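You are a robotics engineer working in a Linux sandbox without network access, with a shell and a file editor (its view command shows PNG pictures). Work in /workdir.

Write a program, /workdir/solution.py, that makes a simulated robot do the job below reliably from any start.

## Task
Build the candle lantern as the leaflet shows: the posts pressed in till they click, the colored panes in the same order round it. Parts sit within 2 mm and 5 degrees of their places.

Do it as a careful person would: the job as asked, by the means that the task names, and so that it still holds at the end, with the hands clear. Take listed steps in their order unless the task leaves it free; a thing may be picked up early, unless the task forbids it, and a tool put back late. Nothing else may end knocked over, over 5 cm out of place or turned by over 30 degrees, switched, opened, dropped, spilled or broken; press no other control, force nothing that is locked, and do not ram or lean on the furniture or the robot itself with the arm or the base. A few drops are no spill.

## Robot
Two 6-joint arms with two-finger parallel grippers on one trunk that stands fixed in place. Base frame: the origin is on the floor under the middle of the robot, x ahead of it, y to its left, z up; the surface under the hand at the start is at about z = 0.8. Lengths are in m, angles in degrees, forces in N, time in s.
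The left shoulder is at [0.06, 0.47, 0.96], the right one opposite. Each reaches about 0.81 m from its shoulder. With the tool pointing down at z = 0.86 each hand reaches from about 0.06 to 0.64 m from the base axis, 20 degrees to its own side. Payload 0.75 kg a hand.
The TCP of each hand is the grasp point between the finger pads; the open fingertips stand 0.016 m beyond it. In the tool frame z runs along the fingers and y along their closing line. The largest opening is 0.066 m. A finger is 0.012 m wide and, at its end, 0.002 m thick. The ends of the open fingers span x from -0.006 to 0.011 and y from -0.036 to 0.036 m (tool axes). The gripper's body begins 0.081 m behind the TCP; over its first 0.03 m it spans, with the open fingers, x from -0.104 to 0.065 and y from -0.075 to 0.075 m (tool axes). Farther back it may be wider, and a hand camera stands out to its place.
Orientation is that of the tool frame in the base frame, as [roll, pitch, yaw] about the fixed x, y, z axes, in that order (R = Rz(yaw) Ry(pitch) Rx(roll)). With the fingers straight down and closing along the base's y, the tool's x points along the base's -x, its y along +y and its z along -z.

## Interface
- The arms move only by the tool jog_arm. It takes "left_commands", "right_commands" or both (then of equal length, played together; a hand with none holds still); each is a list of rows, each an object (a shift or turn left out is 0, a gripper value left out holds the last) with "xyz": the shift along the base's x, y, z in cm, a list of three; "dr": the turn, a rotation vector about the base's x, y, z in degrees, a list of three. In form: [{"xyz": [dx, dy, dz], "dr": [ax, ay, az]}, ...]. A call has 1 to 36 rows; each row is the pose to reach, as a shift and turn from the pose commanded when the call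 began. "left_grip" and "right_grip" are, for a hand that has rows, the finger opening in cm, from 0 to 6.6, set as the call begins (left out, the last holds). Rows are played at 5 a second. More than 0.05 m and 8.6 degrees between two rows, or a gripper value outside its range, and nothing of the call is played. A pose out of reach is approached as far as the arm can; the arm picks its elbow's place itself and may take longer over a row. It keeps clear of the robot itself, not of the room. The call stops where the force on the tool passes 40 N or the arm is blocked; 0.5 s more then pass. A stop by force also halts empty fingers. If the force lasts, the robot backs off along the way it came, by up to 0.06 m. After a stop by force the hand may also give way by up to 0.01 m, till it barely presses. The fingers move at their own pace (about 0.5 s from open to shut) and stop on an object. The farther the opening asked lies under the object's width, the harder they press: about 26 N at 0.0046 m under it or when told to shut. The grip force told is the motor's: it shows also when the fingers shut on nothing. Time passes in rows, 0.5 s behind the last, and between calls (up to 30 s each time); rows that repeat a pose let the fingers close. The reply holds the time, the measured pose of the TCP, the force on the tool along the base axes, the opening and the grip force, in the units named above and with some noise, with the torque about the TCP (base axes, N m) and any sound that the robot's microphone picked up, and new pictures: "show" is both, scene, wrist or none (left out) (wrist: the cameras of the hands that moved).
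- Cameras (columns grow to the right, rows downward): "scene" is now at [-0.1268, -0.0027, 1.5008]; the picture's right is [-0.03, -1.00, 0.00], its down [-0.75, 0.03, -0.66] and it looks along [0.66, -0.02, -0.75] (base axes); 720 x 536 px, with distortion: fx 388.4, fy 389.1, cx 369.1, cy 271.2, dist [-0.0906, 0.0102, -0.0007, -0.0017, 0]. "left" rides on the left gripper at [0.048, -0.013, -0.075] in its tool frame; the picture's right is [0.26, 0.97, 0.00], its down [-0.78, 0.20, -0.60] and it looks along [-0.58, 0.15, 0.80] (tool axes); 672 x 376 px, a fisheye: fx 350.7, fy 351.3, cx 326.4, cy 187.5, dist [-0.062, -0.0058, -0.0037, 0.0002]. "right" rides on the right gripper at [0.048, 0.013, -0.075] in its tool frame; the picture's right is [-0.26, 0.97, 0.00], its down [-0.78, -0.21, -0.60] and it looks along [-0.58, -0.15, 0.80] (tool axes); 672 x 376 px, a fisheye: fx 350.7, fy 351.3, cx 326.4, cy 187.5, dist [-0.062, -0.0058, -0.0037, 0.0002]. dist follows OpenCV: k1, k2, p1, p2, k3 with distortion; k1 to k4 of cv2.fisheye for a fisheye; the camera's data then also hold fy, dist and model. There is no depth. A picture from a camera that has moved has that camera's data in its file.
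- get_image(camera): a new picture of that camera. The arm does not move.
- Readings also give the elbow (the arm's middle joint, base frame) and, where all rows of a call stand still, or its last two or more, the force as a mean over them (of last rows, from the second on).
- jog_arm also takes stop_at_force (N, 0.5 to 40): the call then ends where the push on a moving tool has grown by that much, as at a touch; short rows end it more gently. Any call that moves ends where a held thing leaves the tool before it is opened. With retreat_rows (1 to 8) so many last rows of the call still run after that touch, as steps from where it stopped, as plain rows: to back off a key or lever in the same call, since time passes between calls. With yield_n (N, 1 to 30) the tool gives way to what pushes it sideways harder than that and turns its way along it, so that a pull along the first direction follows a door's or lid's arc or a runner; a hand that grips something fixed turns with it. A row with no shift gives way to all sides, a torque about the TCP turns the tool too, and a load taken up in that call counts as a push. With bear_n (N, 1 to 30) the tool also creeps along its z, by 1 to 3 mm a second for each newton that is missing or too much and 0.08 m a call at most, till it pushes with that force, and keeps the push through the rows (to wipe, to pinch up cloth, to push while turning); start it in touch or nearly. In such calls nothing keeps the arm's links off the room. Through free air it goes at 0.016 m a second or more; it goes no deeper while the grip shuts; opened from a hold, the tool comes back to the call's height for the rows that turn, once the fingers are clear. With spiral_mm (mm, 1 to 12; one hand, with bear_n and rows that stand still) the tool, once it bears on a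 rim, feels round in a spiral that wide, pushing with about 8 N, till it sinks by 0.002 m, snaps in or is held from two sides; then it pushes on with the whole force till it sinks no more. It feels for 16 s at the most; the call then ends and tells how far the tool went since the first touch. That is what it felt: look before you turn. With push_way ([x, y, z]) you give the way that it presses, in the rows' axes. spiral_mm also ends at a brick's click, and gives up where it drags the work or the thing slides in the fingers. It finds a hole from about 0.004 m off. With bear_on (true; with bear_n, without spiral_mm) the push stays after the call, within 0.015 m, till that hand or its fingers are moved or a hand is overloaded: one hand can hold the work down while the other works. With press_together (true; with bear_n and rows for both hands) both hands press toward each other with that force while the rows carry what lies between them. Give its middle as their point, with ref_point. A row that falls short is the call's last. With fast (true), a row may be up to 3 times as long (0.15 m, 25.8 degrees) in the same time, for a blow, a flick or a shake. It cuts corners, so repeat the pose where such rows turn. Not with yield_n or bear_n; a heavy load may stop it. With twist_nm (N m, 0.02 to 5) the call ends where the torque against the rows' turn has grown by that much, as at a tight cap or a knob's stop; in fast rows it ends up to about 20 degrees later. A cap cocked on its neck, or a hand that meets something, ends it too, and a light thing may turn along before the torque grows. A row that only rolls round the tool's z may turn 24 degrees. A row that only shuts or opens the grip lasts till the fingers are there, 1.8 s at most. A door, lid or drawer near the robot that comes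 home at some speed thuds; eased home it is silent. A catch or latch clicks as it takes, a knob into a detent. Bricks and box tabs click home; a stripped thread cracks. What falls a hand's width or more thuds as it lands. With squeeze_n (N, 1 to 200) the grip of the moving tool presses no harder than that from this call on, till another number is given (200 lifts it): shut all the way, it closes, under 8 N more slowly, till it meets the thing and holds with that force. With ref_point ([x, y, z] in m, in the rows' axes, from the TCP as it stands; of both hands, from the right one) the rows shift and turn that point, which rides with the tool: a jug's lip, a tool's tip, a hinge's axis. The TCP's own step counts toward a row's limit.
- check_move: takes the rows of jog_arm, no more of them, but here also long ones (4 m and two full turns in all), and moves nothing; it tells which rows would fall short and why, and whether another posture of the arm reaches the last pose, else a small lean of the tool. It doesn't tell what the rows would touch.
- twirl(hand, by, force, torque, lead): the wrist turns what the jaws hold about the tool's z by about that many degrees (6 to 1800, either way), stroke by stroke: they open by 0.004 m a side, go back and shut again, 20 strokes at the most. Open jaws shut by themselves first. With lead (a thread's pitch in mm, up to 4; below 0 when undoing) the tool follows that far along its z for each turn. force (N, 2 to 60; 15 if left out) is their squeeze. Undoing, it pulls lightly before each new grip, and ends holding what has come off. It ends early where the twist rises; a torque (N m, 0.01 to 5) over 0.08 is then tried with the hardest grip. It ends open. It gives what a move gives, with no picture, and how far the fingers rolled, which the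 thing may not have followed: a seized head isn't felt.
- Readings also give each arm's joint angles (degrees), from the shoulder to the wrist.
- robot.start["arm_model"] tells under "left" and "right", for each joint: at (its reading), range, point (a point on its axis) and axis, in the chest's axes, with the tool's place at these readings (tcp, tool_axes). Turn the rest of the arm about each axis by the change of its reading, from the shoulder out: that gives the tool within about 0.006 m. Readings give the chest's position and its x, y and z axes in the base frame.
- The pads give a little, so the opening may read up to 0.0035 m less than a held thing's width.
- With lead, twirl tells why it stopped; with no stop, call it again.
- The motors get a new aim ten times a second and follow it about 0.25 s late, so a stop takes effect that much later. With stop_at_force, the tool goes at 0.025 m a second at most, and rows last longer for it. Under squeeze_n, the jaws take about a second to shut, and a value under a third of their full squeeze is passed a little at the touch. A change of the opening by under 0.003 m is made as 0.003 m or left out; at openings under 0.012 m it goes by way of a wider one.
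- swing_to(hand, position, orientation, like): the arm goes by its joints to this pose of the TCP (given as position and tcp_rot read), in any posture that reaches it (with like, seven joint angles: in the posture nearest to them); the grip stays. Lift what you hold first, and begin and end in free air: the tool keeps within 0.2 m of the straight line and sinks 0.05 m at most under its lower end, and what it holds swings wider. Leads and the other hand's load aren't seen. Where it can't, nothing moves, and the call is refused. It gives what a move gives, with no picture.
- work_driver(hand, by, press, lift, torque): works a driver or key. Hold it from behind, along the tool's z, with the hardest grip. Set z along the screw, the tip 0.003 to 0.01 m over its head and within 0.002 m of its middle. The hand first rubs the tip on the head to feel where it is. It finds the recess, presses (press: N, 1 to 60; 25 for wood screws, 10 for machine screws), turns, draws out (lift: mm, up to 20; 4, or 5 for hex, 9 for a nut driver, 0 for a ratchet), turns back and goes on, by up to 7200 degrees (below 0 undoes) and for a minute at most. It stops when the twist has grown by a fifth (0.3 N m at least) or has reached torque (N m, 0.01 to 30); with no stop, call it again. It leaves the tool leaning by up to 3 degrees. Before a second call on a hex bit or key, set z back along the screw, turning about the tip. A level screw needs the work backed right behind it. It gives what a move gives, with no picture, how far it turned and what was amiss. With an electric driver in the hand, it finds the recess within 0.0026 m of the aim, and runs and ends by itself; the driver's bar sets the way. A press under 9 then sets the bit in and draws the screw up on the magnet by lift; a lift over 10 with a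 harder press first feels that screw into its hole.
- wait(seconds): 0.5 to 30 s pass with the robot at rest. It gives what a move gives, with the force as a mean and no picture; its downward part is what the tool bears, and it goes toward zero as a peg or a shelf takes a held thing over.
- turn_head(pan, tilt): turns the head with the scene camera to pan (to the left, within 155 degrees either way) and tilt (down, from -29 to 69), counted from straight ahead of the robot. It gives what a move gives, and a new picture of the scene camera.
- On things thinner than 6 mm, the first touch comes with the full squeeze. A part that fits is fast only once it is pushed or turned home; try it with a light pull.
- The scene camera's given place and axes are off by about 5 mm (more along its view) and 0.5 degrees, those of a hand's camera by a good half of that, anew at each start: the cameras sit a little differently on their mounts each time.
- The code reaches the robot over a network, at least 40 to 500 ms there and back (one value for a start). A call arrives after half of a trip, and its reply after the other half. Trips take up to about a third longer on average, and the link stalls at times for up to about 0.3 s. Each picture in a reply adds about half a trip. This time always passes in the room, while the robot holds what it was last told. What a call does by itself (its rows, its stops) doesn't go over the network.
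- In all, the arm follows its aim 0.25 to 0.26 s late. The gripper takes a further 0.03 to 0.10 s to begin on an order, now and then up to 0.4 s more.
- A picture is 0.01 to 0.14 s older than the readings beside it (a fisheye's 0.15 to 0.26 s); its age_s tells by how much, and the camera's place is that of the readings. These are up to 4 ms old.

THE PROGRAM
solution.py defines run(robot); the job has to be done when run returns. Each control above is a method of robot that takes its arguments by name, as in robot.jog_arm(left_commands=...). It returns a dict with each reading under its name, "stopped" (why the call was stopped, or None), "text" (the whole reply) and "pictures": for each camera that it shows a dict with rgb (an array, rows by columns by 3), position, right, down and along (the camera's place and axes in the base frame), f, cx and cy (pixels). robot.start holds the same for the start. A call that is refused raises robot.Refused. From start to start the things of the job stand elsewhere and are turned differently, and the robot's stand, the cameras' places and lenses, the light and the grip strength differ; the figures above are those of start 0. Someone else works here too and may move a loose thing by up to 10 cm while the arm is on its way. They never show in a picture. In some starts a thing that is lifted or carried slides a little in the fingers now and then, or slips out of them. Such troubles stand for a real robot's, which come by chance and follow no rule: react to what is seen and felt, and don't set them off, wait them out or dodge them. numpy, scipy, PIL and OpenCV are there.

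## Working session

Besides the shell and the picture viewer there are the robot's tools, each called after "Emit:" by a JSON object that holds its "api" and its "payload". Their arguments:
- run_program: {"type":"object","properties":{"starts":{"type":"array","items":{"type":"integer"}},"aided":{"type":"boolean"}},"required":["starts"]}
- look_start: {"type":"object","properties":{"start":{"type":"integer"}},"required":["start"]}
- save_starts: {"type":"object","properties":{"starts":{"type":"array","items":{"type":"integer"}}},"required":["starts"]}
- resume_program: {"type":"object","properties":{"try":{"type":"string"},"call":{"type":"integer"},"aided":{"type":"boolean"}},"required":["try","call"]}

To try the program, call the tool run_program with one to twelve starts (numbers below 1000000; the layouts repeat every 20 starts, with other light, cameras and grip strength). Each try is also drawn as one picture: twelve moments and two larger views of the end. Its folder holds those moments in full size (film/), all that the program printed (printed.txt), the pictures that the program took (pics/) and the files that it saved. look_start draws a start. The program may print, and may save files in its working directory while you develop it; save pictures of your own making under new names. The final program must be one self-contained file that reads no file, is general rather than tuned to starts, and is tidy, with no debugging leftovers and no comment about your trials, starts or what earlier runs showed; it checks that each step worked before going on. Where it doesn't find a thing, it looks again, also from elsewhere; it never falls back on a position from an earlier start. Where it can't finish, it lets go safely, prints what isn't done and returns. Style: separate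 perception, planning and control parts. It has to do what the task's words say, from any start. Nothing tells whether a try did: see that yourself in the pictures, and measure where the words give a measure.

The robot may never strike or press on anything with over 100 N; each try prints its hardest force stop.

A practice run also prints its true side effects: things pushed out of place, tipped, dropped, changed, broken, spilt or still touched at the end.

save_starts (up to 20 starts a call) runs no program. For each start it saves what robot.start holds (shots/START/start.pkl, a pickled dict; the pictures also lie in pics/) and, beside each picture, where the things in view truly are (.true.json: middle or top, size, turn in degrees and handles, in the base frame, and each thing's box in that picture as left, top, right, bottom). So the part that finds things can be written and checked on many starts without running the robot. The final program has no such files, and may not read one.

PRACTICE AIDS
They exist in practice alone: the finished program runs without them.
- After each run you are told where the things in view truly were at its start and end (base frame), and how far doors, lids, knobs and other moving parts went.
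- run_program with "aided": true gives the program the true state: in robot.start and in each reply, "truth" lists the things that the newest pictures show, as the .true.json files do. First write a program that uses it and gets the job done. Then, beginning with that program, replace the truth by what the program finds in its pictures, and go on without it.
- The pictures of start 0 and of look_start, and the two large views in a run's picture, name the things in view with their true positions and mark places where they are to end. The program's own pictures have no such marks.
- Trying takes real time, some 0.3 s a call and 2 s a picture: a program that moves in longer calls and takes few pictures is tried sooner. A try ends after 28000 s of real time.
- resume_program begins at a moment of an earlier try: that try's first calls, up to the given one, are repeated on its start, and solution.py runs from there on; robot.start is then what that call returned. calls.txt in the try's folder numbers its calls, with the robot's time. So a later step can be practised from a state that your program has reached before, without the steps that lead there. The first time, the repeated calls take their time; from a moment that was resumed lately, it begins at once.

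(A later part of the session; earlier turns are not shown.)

```bash
cd /workdir && ls -la . src dev && cat src/a_geometry.py
```

```text
.:
total 92
drwxr-xr-x 10 agent agent  4096 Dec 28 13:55 .
drwxr-xr-x 22 root  root   4096 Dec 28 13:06 ..
drwxr-xr-x  2 agent agent  4096 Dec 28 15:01 __pycache__
drwxr-xr-x  2 agent agent  4096 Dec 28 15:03 dev
drwxr-xr-x  2 agent agent  4096 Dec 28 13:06 pics
drwxr-xr-x 26 agent agent  4096 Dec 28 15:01 runs
drwxr-xr-x 22 agent agent  4096 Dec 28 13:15 shots
-rw-r--r--  1 agent agent 43301 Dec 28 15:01 solution.py
drwxr-xr-x  2 agent agent  4096 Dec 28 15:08 src
drwxr-xr-x  3 agent agent  4096 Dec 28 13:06 start0
drwxr-xr-x  2 agent agent  4096 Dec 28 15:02 tmp

dev:
total 180
drwxr-xr-x  2 agent agent 4096 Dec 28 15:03 .
drwxr-xr-x 10 agent agent 4096 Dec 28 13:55 ..
-rw-r--r--  1 agent agent 1050 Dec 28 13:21 an2.py
-rw-r--r--  1 agent agent  578 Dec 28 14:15 an3.py
-rw-r--r--  1 agent agent  425 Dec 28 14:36 an4.py
-rw-r--r--  1 agent agent 1038 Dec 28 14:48 an5.py
-rw-r--r--  1 agent agent  533 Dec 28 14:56 an6.py
-rw-r--r--  1 agent agent 1191 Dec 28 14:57 an7.py
-rw-r--r--  1 agent agent  718 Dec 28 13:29 crop.py
-rw-r--r--  1 agent agent 4253 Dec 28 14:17 dbg.py
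-rw-r--r--  1 agent agent 1368 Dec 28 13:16 e1.py
-rw-r--r--  1 agent agent  771 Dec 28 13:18 e2.py
-rw-r--r--  1 agent agent 1562 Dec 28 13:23 e3.py
-rw-r--r--  1 agent agent 1345 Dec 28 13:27 e4.py
-rw-r--r--  1 agent agent  640 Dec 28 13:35 e5.py
-rw-r--r--  1 agent agent 1729 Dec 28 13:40 e6.py
-rw-r--r--  1 agent agent 1675 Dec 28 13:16 explib.py
-rw-r--r--  1 agent agent 1619 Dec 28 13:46 f1.py
-rw-r--r--  1 agent agent  810 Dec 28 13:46 f2.py
-rw-r--r--  1 agent agent 2438 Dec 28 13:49 f3.py
-rw-r--r--  1 agent agent  762 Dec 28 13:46 grid.py
-rw-r--r--  1 agent agent  869 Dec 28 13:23 ja.py
-rw-r--r--  1 agent agent 3393 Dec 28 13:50 k1.py
-rw-r--r--  1 agent agent 1471 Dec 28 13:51 k2.py
-rw-r--r--  1 agent agent 1110 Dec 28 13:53 k3.py
-rw-r--r--  1 agent agent  607 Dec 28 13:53 k4.py
-rw-r--r--  1 agent agent 1135 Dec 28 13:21 kin0.py
-rw-r--r--  1 agent agent  895 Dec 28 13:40 kin1.py
-rw-r--r--  1 agent agent 3155 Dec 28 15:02 lib.py
-rw-r--r--  1 agent agent 1480 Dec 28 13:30 m1.py
-rw-r--r--  1 agent agent 1980 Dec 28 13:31 m2.py
-rw-r--r--  1 agent agent 1866 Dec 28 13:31 m3.py
-rw-r--r--  1 agent agent 1404 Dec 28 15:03 m4.py
-rwxr-xr-x  1 agent agent  123 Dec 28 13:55 mk.sh
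-rw-r--r--  1 agent agent  700 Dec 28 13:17 mont.py
-rw-r--r--  1 agent agent 1595 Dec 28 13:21 plot.py
-rw-r--r--  1 agent agent 5223 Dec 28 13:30 v0.py
-rw-r--r--  1 agent agent 2882 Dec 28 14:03 x1.py
-rw-r--r--  1 agent agent  789 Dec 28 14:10 x2.py
-rw-r--r--  1 agent agent 3568 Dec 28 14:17 x3.py
-rw-r--r--  1 agent agent  756 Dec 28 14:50 x4.py
-rw-r--r--  1 agent agent 1836 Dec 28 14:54 x5.py
-rw-r--r--  1 agent agent 1276 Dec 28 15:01 x6.py

src:
total 76
drwxr-xr-x  2 agent agent  4096 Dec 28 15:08 .
drwxr-xr-x 10 agent agent  4096 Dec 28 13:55 ..
-rw-r--r--  1 agent agent 11777 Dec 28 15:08 a_geometry.py
-rw-r--r--  1 agent agent  4635 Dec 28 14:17 b_picture.py
-rw-r--r--  1 agent agent 14373 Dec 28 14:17 c_belief.py
-rw-r--r--  1 agent agent 17828 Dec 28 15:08 g_plan.py
-rw-r--r--  1 agent agent  8814 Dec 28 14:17 m_arm.py
"""Builds the candle lantern: candle, four posts, four panes, top.

Lengths are in metres and angles in radians unless a name says otherwise. A pose is a 4 x 4 matrix.
The file has five parts: geometry, perception, planning, control and the job itself.
"""
import itertools
from dataclasses import dataclass, replace

import cv2
import numpy as np
from scipy.spatial import ConvexHull
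from scipy.spatial.transform import Rotation

# ======================================================================================
# Geometry: poses, the arms and the parts
# ======================================================================================

MM, DEG = 0.001, np.pi / 180
HANDS = ("left", "right")
X, Y, Z = np.eye(3)
CORNERS = ((1, 1), (-1, 1), (-1, -1), (1, -1))
TABLE, BOARD_TOP, PLINTH_TOP = 0.8, 0.808, 0.818


def unit(v):
    return v / (np.linalg.norm(v, axis=-1, keepdims=True) + 1e-12)


def wrap(angle, period=2 * np.pi):
    return (angle + period / 2) % period - period / 2


def shift(x=0.0, y=0.0, z=0.0):
    pose = np.eye(4)
    pose[:3, 3] = x, y, z
    return pose


def turn(vector):
    pose = np.eye(4)
    pose[:3, :3] = cv2.Rodrigues(np.asarray(vector, float))[0]
    return pose


def posed(rotation, place):
    pose = shift(*place)
    pose[:3, :3] = rotation[:3, :3]
    return pose


def inverse(pose):
    return posed(pose[:3, :3].T, -pose[:3, :3].T @ pose[:3, 3])


def apply(pose, points):
    return np.asarray(points) @ pose[:3, :3].T + pose[:3, 3]


def nudge(step):
    """The pose of a six-vector: a shift, then a rotation vector."""
    return posed(turn(step[3:]), step[:3])


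def step_of(pose):
    return np.r_[pose[:3, 3], Rotation.from_matrix(pose[:3, :3]).as_rotvec()]


def raised(pose, height):
    return shift(z=height) @ pose


def level(x, y, z, yaw):
    return posed(turn(Z * yaw), (x, y, z))


def yaw_of(pose):
    return np.arctan2(pose[1, 0], pose[0, 0])


def lean_of(pose):
    return np.arccos(np.clip(pose[2, 2], -1, 1))


def spread(across, up, tilt, yaw):
    """Standard deviations of a pose, from millimetres and degrees."""
    return np.array([across * MM, across * MM, up * MM, tilt * DEG, tilt * DEG, yaw * DEG])


class Linkage:
    """Kinematics of one arm. Joints: shoulder pan, shoulder lift, elbow, and three of the wrist."""

    UPPER, OFFSET, FORE, HAND = 0.3, 0.06, 0.3, 0.2
    LOW = np.array([-165, -95, 22, -165, 12, -166]) * DEG
    HIGH = np.array([165, 67, 150, 165, 120, 166]) * DEG
    ROOMY = np.array([10, 5, 28, 90, 8, 25]) * DEG

    def __init__(self, hand):
        side = 1 if hand == "left" else -1
        self.shoulder = np.array([0.06, 0.47 * side, 0.96])
        self.axes = np.array([-side * Z, Y, Y, -side * Z, Y, -side * Z])
        self.links = [shift(*self.shoulder), shift(), shift(self.OFFSET, 0, self.UPPER),
                      shift(z=self.FORE), shift(), shift()]
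        self.sense = -side

    def frames(self, joints):
        """The frame behind each joint, and the tool's frame last."""
        pose, frames = np.eye(4), []
        for link, axis, angle in zip(self.links, self.axes, joints):
            pose = pose @ link @ turn(axis * angle)
            frames.append(pose)
        return frames + [pose @ shift(z=self.HAND)]

    def tool(self, joints):
        return self.frames(joints)[-1]

    def jacobian(self, joints, point):
        """How a point that rides with the tool shifts and turns with each joint."""
        frames = np.array(self.frames(joints)[:6])
        axes = np.einsum("nij,nj->ni", frames[:, :3, :3], self.axes)
        return np.c_[np.cross(axes, point - frames[:, :3, 3]), axes].T

    def solve(self, poses):
        """Joint angles for tool poses, elbow up. Out of reach, the elbow comes out below its limit."""
        wrist = poses[..., :3, 3] - self.HAND * poses[..., :3, 2] - self.shoulder
        x, y, z = np.moveaxis(wrist, -1, 0)
        upper, bend = np.hypot(self.UPPER, self.OFFSET), np.arctan2(self.OFFSET, self.UPPER)
        cosine = (np.sum(wrist ** 2, -1) - upper ** 2 - self.FORE ** 2) / (2 * upper * self.FORE)
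        pan, elbow = np.arctan2(y, x), np.arccos(np.clip(cosine, -1, 1))
        upper_pitch = (np.arctan2(np.hypot(x, y), z)
                       - np.arctan2(self.FORE * np.sin(elbow), upper + self.FORE * np.cos(elbow)))
        pitch = upper_pitch + elbow
        along = np.stack([np.sin(pitch) * np.cos(pan), np.sin(pitch) * np.sin(pan), np.cos(pitch)], -1)
        across = np.stack([-np.sin(pan), np.cos(pan), 0 * pan], -1)
        rest = np.stack([np.cross(across, along), across, along], -2) @ poses[..., :3, :3]
        return np.stack([self.sense * pan, upper_pitch - bend, elbow + bend,
                         self.sense * np.arctan2(rest[..., 1, 2], rest[..., 0, 2]),
                         np.arccos(np.clip(rest[..., 2, 2], -1, 1)),
                         self.sense * np.arctan2(rest[..., 2, 1], -rest[..., 2, 0])], -1)

    def strain(self, poses, spare=0.0):
        """A cost that grows toward the joints' limits; infinite without the spare share of room to them."""
        joints = self.solve(poses)
        room = np.minimum(joints - self.LOW, self.HIGH - joints) / self.ROOMY
        return np.where(room.min(-1) > spare, 2 * np.sum(np.maximum(1 - room, 0) ** 2, -1), np.inf)


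class Shape:
    """The edges by which a part is recognised and the solids that hide things, given in millimetres."""

    def __init__(self):
        self.edges, self.solids = [], []

    @staticmethod
    def sampled(start, end):
        start, end = np.array(start, float), np.array(end, float)
        count = max(2, int(np.linalg.norm(end - start) - 1))
        along = (np.arange(count)[:, None] + 1) / (count + 1)
        return np.c_[(start + along * (end - start)) * MM, np.tile(unit(end - start), (count, 1))]

    def line(self, start, end):
        self.edges.append(self.sampled(start, end))

    def rectangle(self, x, y, z, half_x, half_y):
        corners = [(x + i * half_x, y + j * half_y, z) for i, j in CORNERS]
        for k in range(4):
            self.line(corners[k - 1], corners[k])

    def circle(self, centre, radius, axis=2):
        u, v = np.eye(3)[[axis - 2, axis - 1]]
        angle = np.linspace(0, 2 * np.pi, int(2 * np.pi * radius), endpoint=False)[:, None]
        self.edges.append(np.c_[(centre + radius * (np.cos(angle) * u + np.sin(angle) * v)) * MM,
                                np.cos(angle) * v - np.sin(angle) * u])

    def solid(self, low, high, axis=None):
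        """A box, or with an axis the cylinder inside it."""
        self.solids.append((np.array(low) * MM, np.array(high) * MM, axis))

    def box(self, half_x, half_y, bottom, top):
        self.solid((-half_x, -half_y, bottom), (half_x, half_y, top))
        for z in (bottom, top):
            self.rectangle(0, 0, z, half_x, half_y)
        for i, j in CORNERS:
            self.line((i * half_x, j * half_y, bottom), (i * half_x, j * half_y, top))

    def outline(self, eye):
        """Edge points a millimetre apart with their directions, the flanks of the cylinders included."""
        edges = list(self.edges)
        for low, high, axis in self.solids:
            if axis is not None:
                way, centre, radius = np.eye(3)[axis], (low + high) / 2, (high - low)[axis - 1] / 2
                out = (eye - centre) * (1 - way)
                cosine = min(1.0, radius / np.linalg.norm(out))
                half = way * (high - low) / 2
                for side in (-1, 1):
                    flank = centre + radius * (cosine * unit(out) + side * np.sqrt(1 - cosine ** 2)
                                               * np.cross(way, unit(out)))
                    edges.append(self.sampled((flank - half) / MM, (flank + half) / MM))
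        edges = np.vstack(edges)
        return edges[:, :3], edges[:, 3:]

    def cloud(self):
        """A thinned set of points on the part."""
        return self.outline(np.ones(3))[0][::7]

    def distance(self, points):
        """How near the points come to the solids; negative inside them."""
        low, high = np.array([solid[:2] for solid in self.solids]).transpose(1, 0, 2)
        points = points[np.all((points > low.min(0) - 0.04) & (points < high.max(0) + 0.04), axis=1), None]
        gaps = np.maximum(low - points, points - high)
        return np.min(np.linalg.norm(gaps.clip(0), axis=2) + gaps.max(2).clip(max=0), initial=0.04)

    def hides(self, points, eye, margin):
        """Which points lie behind the solids, grown by the margin, as seen from the eye."""
        rays = eye - points + 1e-9
        hidden = np.zeros(len(points), bool)
        for low, high, axis in self.solids:
            near, far = np.sort([(low - margin - points) / rays, (high + margin - points) / rays], axis=0)
            enter, leave = np.maximum(near.max(1), 0), np.minimum(far.min(1), 1)
            if axis is not None:
                across = 1 - np.eye(3)[axis]
                start, way = (points - (low + high) / 2) * across, rays * across
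                nearest = np.clip(-np.sum(start * way, 1) / np.sum(way * way, 1), enter, leave)
                gap = np.linalg.norm(start + nearest[:, None] * way, axis=1)
                leave = np.where(gap < (high - low)[axis - 1] / 2 + margin, leave, -1)
            hidden |= leave > enter
        return hidden


def plinth_shape():
    """Origin: the middle of the upper face."""
    shape = Shape()
    shape.box(62, 62, -18, 0)
    shape.circle((0, 0, 0), 20.85)
    for i, j in CORNERS:
        shape.rectangle(48 * i, 48 * j, 0, 4.85, 4.85)
    return shape


def post_shape():
    """Origin: the middle of the shoulder above the tenon."""
    shape = Shape()
    shape.solid((-4, -4, 0), (4, 4, 100))
    shape.solid((-3, -3, 100), (3, 3, 107), axis=2)
    shape.box(4.5, 4.5, -10, 0)
    for i, j in CORNERS:
        shape.solid(*np.sort([(2.05 * i, 2.05 * j, 0), (8 * i, 8 * j, 100)], axis=0))
        for x, y in ((8 * i, 2.05 * j), (2.05 * i, 8 * j), (8 * i, 8 * j)):
            shape.line((x, y, 0), (x, y, 100))
        for z in (0, 100):
            shape.line((8 * i, 2.05 * j, z), (8 * i, 8 * j, z))
            shape.line((2.05 * i, 8 * j, z), (8 * i, 8 * j, z))
    return shape


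def pane_shape():
    """Origin: the middle of the lower edge; x runs along it."""
    shape = Shape()
    shape.box(43, 1.5, 0, 98)
    return shape


def top_shape():
    """Origin: the middle of the underside; the handle lies along x."""
    shape = Shape()
    for z in (0, 8):
        shape.rectangle(0, 0, z, 62, 62)
        shape.rectangle(0, 0, z, 36, 36)
    for low, high in (((36, -62), (62, 62)), ((-62, -62), (-36, 62)), ((-62, 36), (62, 62)), ((-62, -62), (62, -36))):
        shape.solid((*low, 0), (*high, 8))
    for i, j in CORNERS:
        shape.circle((48 * i, 48 * j, 8), 3.8)
    shape.solid((-25, -7, 43), (25, 7, 57), axis=0)
    for side in (-1, 1):
        shape.circle((25 * side, 0, 50), 7, axis=0)
        shape.solid(*np.sort([(25 * side, -2, 47), (50 * side, 2, 52)], axis=0))
        shape.solid(*np.sort([(45 * side, -2, 8), (50 * side, 2, 47)], axis=0))
    return shape


def candle_shape():
    """Origin: the middle of the underside."""
    shape = Shape()
    shape.solid((-20, -20, 0), (20, 20, 22), axis=2)
    shape.solid((-18.7, -18.7, 22), (18.7, 18.7, 47.5), axis=2)
    for z, radius in ((0, 20), (22, 19), (47.5, 18.7)):
        shape.circle((0, 0, z), radius)
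    return shape


def board_shape():
    """The mat under a rack. Origin: the middle of the upper face; its long sides lie along y."""
    shape = Shape()
    shape.box(102.5, 160, -8, 0)
    return shape


PLINTH, POST, PANE, TOP, CANDLE = plinth_shape(), post_shape(), pane_shape(), top_shape(), candle_shape()
BOARD = board_shape()
```

```bash
cd /workdir && cat src/b_picture.py src/c_belief.py
```

```text
# ======================================================================================
# Perception: pictures, and the belief about arms and parts that is fitted to their edges
# ======================================================================================

class Picture:
    """One camera picture with its lens, and the edges in it."""

    DIRECTIONS = 8

    def __init__(self, data):
        self.rgb = data["rgb"].astype(np.float32)
        self.size = np.array(self.rgb.shape[1::-1])
        self.focal, self.centre = np.array([data["f"], data["fy"]]), np.array([data["cx"], data["cy"]])
        self.distortion, self.fisheye = np.array(data["dist"]), data["model"] == "fisheye"
        axes = np.array([data["right"], data["down"], data["along"]]).T
        self.pose = posed(Rotation.from_matrix(axes).as_matrix(), data["position"])
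        self.gaps = None

    def project(self, points):
        """Pixels of points that are given in the camera's frame."""
        xy, z, k = points[..., :2], points[..., 2:], self.distortion
        if self.fisheye:
            radius = np.linalg.norm(xy, axis=-1, keepdims=True) + 1e-12
            angle = np.minimum(np.arctan2(radius, z), 1.35)
            return xy / radius * angle * np.polyval([*k[::-1], 1], angle ** 2) * self.focal + self.centre
        xy = np.clip(xy / np.maximum(z, 0.01), -1.6, 1.6)
        square = np.sum(xy ** 2, axis=-1, keepdims=True)
        slant = np.array([k[3], k[2]])
        bent = xy * (np.polyval([k[4], k[1], k[0], 1], square) + 2 * (xy @ slant)[..., None]) + square * slant
        return bent * self.focal + self.centre

    def project_edges(self, points, directions):
        """Pixels of edge points, and the edges' normals there."""
        pixels = self.project(points)
        along = unit(self.project(points + 1e-4 * directions) - pixels)
        return pixels, along[..., ::-1] * (-1, 1)

    def sample(self, pixels):
        grid = pixels.astype(np.float32).reshape(len(pixels), -1, 2)
        values = cv2.remap(self.rgb, grid, None, cv2.INTER_CUBIC, borderMode=cv2.BORDER_REPLICATE)
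        return values.reshape(*pixels.shape[:-1], 3)

    def shows(self, pixels):
        inside = np.all((pixels > 4) & (pixels < self.size - 5), axis=-1)
        return inside & (np.linalg.norm(pixels - self.centre, axis=-1) < (335 if self.fisheye else np.inf))

    def edge_gaps(self, pixels, normals):
        """How far each pixel is from an edge that runs the same way."""
        if self.gaps is None:
            smooth = cv2.GaussianBlur(np.log(self.rgb + 20), None, 1.0)
            across, down = (cv2.Sobel(smooth, cv2.CV_32F, *order) / 8 for order in ((1, 0), (0, 1)))
            edges = cv2.Canny((across * 1000).astype(np.int16), (down * 1000).astype(np.int16), 18, 32,
                              L2gradient=True) > 0
            angle = np.arctan2(2 * np.sum(across * down, 2), np.sum(across ** 2 - down ** 2, 2)) / 2
            sector = np.pi / self.DIRECTIONS
            self.gaps = np.array([cv2.distanceTransform(
                np.uint8(~(edges & (np.abs(wrap(angle - k * sector, np.pi)) < sector))), cv2.DIST_L2, 3)
                for k in range(self.DIRECTIONS)])
        column, row = np.moveaxis(np.clip(np.rint(pixels), 0, self.size - 1).astype(int), -1, 0)
        way = np.rint(np.arctan2(normals[..., 1], normals[..., 0]) / np.pi * self.DIRECTIONS).astype(int)
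        return self.gaps[way % self.DIRECTIONS, row, column]

    def find_edges(self, pixels, normals, reach):
        """For each pixel, the offset along its normal to the most likely edge, and that edge's weight."""
        offsets = np.arange(-reach - 1.5, reach + 1.6, 0.25)
        line = pixels[:, None] + offsets[:, None] * normals[:, None]
        along = normals[:, None, ::-1] * (1, -1)
        profile = sum(self.sample(line + k * along) for k in (-1.2, 0, 1.2)) / 3
        slope = np.linalg.norm(profile[:, 6:] - profile[:, :-6], axis=2)
        offsets = offsets[3:-3]
        contrast = slope / (profile[:, 3:-3].mean(2) + 20)
        peaks = np.zeros(slope.shape, bool)
        peaks[:, 1:-1] = (slope[:, 1:-1] >= slope[:, :-2]) & (slope[:, 1:-1] > slope[:, 2:])
        merit = peaks * np.minimum(contrast, 0.3) * np.exp(-(offsets / reach) ** 2)
        rows, best = np.arange(len(pixels)), np.clip(merit.argmax(1), 1, len(offsets) - 2)
        before, peak, after = (slope[rows, best + k] for k in (-1, 0, 1))
        fine = np.clip((before - after) / (before - 2 * peak + after - 1e-9) / 2, -1, 1) * 0.25
        return offsets[best] + fine, peaks[rows, best] * np.clip((contrast[rows, best] - 0.04) / 0.12, 0, 1)


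def finger_shape(side, hand):
    """The blade's outline at the tip; the finger on the camera's side shows other edges than its mate."""
    mirror = 1 if hand == "left" else -1
    near = (((8.5, -1.75, 14.4), (17.8, -22.9, -33)), ((7.8, -0.1, 14.5), (-0.4, 0.2, 15)),
            ((-1.2, 0.1, 15.2), (-17.6, -4.5, -29.9)))
    far = (((8.4, 1.2, 14.9), (17.2, 21.1, -29.6)), ((-1.8, 0.1, 13.5), (-16.7, 4.3, -27.6)))
    shape = Shape()
    for ends in (near if side == -mirror else far):
        shape.line(*np.array(ends) * (1, mirror, 1))
    return shape


FINGER_HULLS = [ConvexHull(MM * np.array(corners)) for corners in (
    [(8.5, 0, 15), (8.5, 2, 15), (-1.5, 0, 15), (18, 22, -31), (18, 3, -31), (-17, 4, -29),
     (-29, 8, -65), (23, 28, -60), (-29, 40, -65), (21, 4, -60)],
    [(18 + 11.5 * np.cos(a), y, -52 + 11.5 * np.sin(a)) for a in np.arange(0, 6.2, 0.5) for y in (4, 25)])]


def behind_finger(points, eye, margin):
    """Which points a finger hides; points and eye are in the frame of the finger on the side of +y."""
    hidden = np.zeros(len(points), bool)
    for hull in FINGER_HULLS:
        normals, levels = hull.equations[:, :3], hull.equations[:, 3] - margin
        rate = (eye - points) @ normals.T + 1e-12
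        crossing = -(points @ normals.T + levels) / rate
        hidden |= np.where(rate < 0, crossing, 0).max(1).clip(0) < np.where(rate > 0, crossing, 1).min(1).clip(max=1)
    return hidden


@dataclass
class Body:
    shape: Shape
    pose: np.ndarray
    parent: str = None
    slack: np.ndarray = None


@dataclass
class Sighting:
    """How well a part's edges matched a picture."""
    points: int = 0
    match: float = 0.0

    def __bool__(self):
        return self.points >= 12 and self.match > 0.5


class Belief:
    """A Kalman filter over the arms' joint offsets, the cameras' mounts and the poses of the parts.

    A part's pose is relative to its parent: the room, a hand, or the part that it is fixed to.
    """

    OFFSET_SPREAD = np.array([0.8, 0.5, 0.5, 2.5, 1.6, 2.5]) * DEG
    MOUNT_SPREAD = spread(1.8, 1.8, 0.3, 0.3)
    PLAY_SPREAD = spread(0.4, 0.4, 0.15, 0.15)
    GRIP_SLACK = np.array([3 * MM, 0.3 * MM, 4 * MM, 0.5 * DEG, 4 * DEG, 0.5 * DEG])
    TABLE_SLACK = spread(6, 0, 0, 4)

    def __init__(self, mounts):
        self.mounts = mounts
        self.linkages = {hand: Linkage(hand) for hand in HANDS}
        self.joints, self.openings = {}, {}
        self.bodies, self.blocks = {}, {}
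        self.mean, self.covariance = np.zeros(0), np.zeros((0, 0))
        self.random = np.random.default_rng(0)
        for hand in HANDS:
            self.restart((hand, "offsets"), self.OFFSET_SPREAD)
            self.restart((hand, "mount"), self.MOUNT_SPREAD)
            self.restart((hand, "play"), self.PLAY_SPREAD)

    def restart(self, key, deviations):
        if key not in self.blocks:
            self.blocks[key] = slice(len(self.mean), len(self.mean) + 6)
            self.mean, self.covariance = np.pad(self.mean, (0, 6)), np.pad(self.covariance, (0, 6))
        block = self.blocks[key]
        self.mean[block] = self.covariance[block] = self.covariance[:, block] = 0
        self.covariance[block, block] = np.diag(deviations ** 2)

    def doubt(self, key, deviations):
        self.covariance[self.blocks[key], self.blocks[key]] += np.diag(deviations ** 2)

    def place(self, name, shape, pose, deviations, parent=None):
        """Starts afresh with a part at this pose in the room."""
        slack = self.GRIP_SLACK if parent in HANDS else None if parent else self.TABLE_SLACK
        self.bodies[name] = Body(shape, inverse(self.pose(parent)) @ pose, parent, slack)
        self.restart(name, deviations)

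    def attach(self, name, parent, deviations):
        self.place(name, self.bodies[name].shape, self.pose(name), deviations, parent)

    def offsets(self, hand):
        return self.mean[self.blocks[hand, "offsets"]]

    def pose(self, name, state=None):
        """The pose in the room of a part, a hand's tool, a finger (hand, side) or a camera (hand, "mount")."""
        state = self.mean if state is None else state
        if name is None:
            return np.eye(4)
        if name in HANDS:
            tool = self.linkages[name].tool(self.joints[name] + state[self.blocks[name, "offsets"]])
            return tool @ nudge(state[self.blocks[name, "play"]])
        if name in self.bodies:
            body = self.bodies[name]
            pivot = shift() if body.parent in HANDS else shift(*body.pose[:3, 3])
            return self.pose(body.parent, state) @ pivot @ nudge(state[self.blocks[name]]) @ inverse(pivot) @ body.pose
        hand, which = name
        if which == "mount":
            mount, step = self.mounts[hand], state[self.blocks[name]]
            return self.pose(hand, state) @ posed(turn(step[3:]) @ mount, mount[:3, 3] + step[:3])
        return self.pose(hand, state) @ shift(y=which * self.openings[hand] / 2)

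    def relative(self, name, frame, state=None):
        return inverse(self.pose(frame, state)) @ self.pose(name, state)

    def chain(self, name):
        """The blocks of the state on which a pose depends."""
        if name is None:
            return set()
        if name in HANDS:
            return {(name, "offsets"), (name, "play")}
        if name in self.bodies:
            return {name} | self.chain(self.bodies[name].parent)
        return ({name} & set(self.blocks)) | self.chain(name[0])

    def linearised(self, name, frame, state):
        """A relative pose and its derivative by the state."""
        pose = self.relative(name, frame, state)
        slopes = np.zeros((6, len(state)))
        for key in self.chain(name) ^ self.chain(frame):
            for k in range(self.blocks[key].start, self.blocks[key].stop):
                varied = state.copy()
                varied[k] += 1e-6
                change = (inverse(pose) @ self.relative(name, frame, varied) - np.eye(4)) / 1e-6
                slopes[:, k] = *change[:3, 3], change[2, 1], change[0, 2], change[1, 0]
        return pose, slopes

    def uncertainty(self, name, frame):
        slopes = self.linearised(name, frame, self.mean)[1]
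        return slopes @ self.covariance @ slopes.T + 1e-12 * np.eye(6)

    def correct(self, name, frame, pose, information, gradient):
        """Takes in a measured relative pose, given as a quadratic cost about that pose."""
        state = self.mean
        for _ in range(3):
            predicted, slopes = self.linearised(name, frame, state)
            shared = self.covariance @ slopes.T
            gain = shared @ np.linalg.inv(np.eye(6) + information @ slopes @ shared)
            miss = step_of(inverse(pose) @ predicted) + slopes @ (self.mean - state)
            state = self.mean - gain @ (gradient + information @ miss)
        self.mean = state
        self.covariance = self.covariance - gain @ information @ shared.T
        self.covariance = (self.covariance + self.covariance.T) / 2

    def observe(self, hand, picture, names):
        """Fits the named parts to a hand's picture, one after the other, and tells how well each was seen."""
        self.restart((hand, "play"), self.PLAY_SPREAD)
        if self.openings[hand] > 40 * MM:
            for side in (-1, 1):
                self.track(hand, picture, (hand, side), finger_shape(side, hand))
        return {name: self.track(hand, picture, name, self.bodies[name].shape) for name in names}

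    def unhidden(self, name, camera, points):
        """Which points of a part, given in the camera's frame, no finger and no other part hides."""
        clear = np.ones(len(points), bool)
        if name in self.bodies:
            points = points - 0.5 * MM * unit(points)
            for hand, side in itertools.product(HANDS, (-1, 1)):
                view = np.diag([1, side, 1, 1]) @ self.relative(camera, (hand, side))
                margin = 0.0 if self.bodies[name].parent == hand else 1.2 * MM
                clear &= ~behind_finger(apply(view, points), view[:3, 3], margin)
            for other in self.bodies.keys() - {name}:
                view = self.relative(camera, other)
                margin = 0.0 if self.bodies[name].parent == other else 0.8 * MM
                clear &= ~self.bodies[other].shape.hides(apply(view, points), view[:3, 3], margin)
        return clear

    def visible_edges(self, picture, camera, name, shape, pose):
        """Evenly spaced edge points of a part at this pose before the camera that can be told apart."""
        eye = inverse(pose)[:3, 3]
        points, directions = shape.outline(eye)
        pixels = picture.project(apply(pose, points))
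        lengths = np.linalg.norm(picture.project(apply(pose, points + MM * directions)) - pixels, axis=1)
        keep = (np.diff(np.cumsum(lengths) // 4.5, prepend=0) > 0) & picture.shows(pixels)
        points, directions = points[keep], directions[keep]
        keep = ~shape.hides(points, eye, -0.1 * MM) & self.unhidden(name, camera, apply(pose, points))
        points, directions = points[keep], directions[keep]
        pixels, normals = picture.project_edges(apply(pose, points), directions @ pose[:3, :3].T)
        apart = pixels[None] - pixels[:, None]
        across = np.abs(np.sum(apart * normals[:, None], 2))
        crowded = np.any((np.linalg.norm(apart, axis=2) < 4.2) & (across > 0.5) & (across < 3)
                         & (np.abs(normals @ normals.T) > 0.97), axis=1)
        aside = 0.3 * MM * unit(np.cross(directions, points - eye))
        inner = np.all([shape.hides(2 * points - eye + side * aside, eye, 0) for side in (-1, 1)], axis=0)
        return points[~(crowded & inner)], directions[~(crowded & inner)]

    def track(self, hand, picture, name, shape):
        """Fits one part. If it matches clearly better where it may have slid to, that place is taken."""
        camera = (hand, "mount")

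        def fitted():
            fit = EdgeFit(picture, self.relative(name, camera), self.uncertainty(name, camera),
                          lambda pose: self.visible_edges(picture, camera, name, shape, pose))
            fit.run(self.random)
            return fit

        fit = fitted()
        if name in self.bodies and self.bodies[name].slack is not None and fit.sighting.match < 0.93:
            covariance = self.covariance.copy()
            self.doubt(name, self.bodies[name].slack)
            moved = fitted()
            if moved.sighting and moved.sighting.match > fit.sighting.match + 0.06:
                fit = moved
            else:
                self.covariance = covariance
        if fit.sighting:
            self.correct(name, camera, fit.pose, fit.information, fit.gradient)
        return fit.sighting


class EdgeFit:
    """Finds the pose of one part before a camera, near a predicted one, at which its edges lie on the picture's."""

    EDGE_NOISE, INDEPENDENT_POINTS = 0.4, 40

    def __init__(self, picture, predicted, covariance, edges_at):
        self.picture, self.predicted, self.covariance, self.edges_at = picture, predicted, covariance, edges_at
        self.pose, self.sighting = predicted, Sighting()
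        self.information = self.gradient = self.points = self.directions = None

    def pixels(self):
        return self.picture.project_edges(apply(self.pose, self.points), self.directions @ self.pose[:3, :3].T)

    def slopes(self):
        """How each edge pixel moves with a step of the pose."""
        def at(step):
            return self.picture.project(apply(self.pose @ nudge(step), self.points))
        return np.stack([at(step) - at(0 * step) for step in 1e-6 * np.eye(6)], axis=-1) / 1e-6

    def search(self, random):
        """Tries many poses within the uncertainty and narrows in on the best."""
        root = np.linalg.cholesky(self.covariance)
        slopes = self.slopes().reshape(-1, 6) @ root
        stiffness = slopes.T @ slopes / len(self.points)
        blur = np.sqrt(np.trace(stiffness))
        if blur < 1.5:
            return
        some = random.permutation(len(self.points))[:70]
        points, normals = self.points[some], self.pixels()[1][some]
        draws = 1.2 * random.standard_normal((int(np.clip(400 * blur, 1000, 9000)), 6))
        for tolerance in [t for t in (10, 6, 4) if t < blur] + [2.5, 2]:
            steps = draws @ root.T
            moved = np.einsum("kij,nj->kni", Rotation.from_rotvec(steps[:, 3:]).as_matrix(), points) + steps[:, None, :3]
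            pixels = self.picture.project(apply(self.predicted, moved))
            hits = np.maximum(0, 1 - (self.picture.edge_gaps(pixels, normals[None]) / tolerance) ** 2)
            score = np.where(self.picture.shows(pixels), hits, 0.4).mean(1) - 0.004 * np.sum(draws ** 2, 1)
            best = np.argsort(-score)[:40]
            self.pose = self.predicted @ nudge(steps[best[0]])
            scatter = np.linalg.inv(stiffness / (0.3 * tolerance) ** 2 + 4 * np.eye(6))
            draws = np.repeat(draws[best], 40, 0) + random.multivariate_normal(np.zeros(6), scatter, 1600)

    def refine(self, reach):
        pixels, normals = self.pixels()
        offsets, weights = self.picture.find_edges(pixels, normals, reach)
        slopes = np.einsum("ni,nik->nk", normals, self.slopes())
        prior = np.linalg.inv(self.covariance)
        strayed = step_of(inverse(self.predicted) @ self.pose)
        scale = min(1, self.INDEPENDENT_POINTS / (weights.sum() + 1e-9)) / self.EDGE_NOISE ** 2
        step = np.zeros(6)
        for _ in range(8):
            trust = scale * weights / (1 + ((slopes @ step - offsets) / (reach / 4)) ** 2)
            self.information = slopes.T * trust @ slopes
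            step = np.linalg.solve(self.information + prior, slopes.T @ (trust * offsets) - prior @ strayed)
        misses = slopes @ step - offsets
        self.pose, self.gradient = self.pose @ nudge(step), slopes.T @ (trust * misses)
        self.sighting = Sighting(len(pixels), float(np.mean((np.abs(misses) < 1) & (weights > 0.1))))

    def run(self, random):
        for reach in (None, 4, 2.5, 2):
            self.points, self.directions = self.edges_at(self.pose)
            if len(self.points) < 12:
                self.sighting = Sighting(len(self.points))
                return
            if reach is None:
                self.search(random)
            else:
                self.refine(reach)
```

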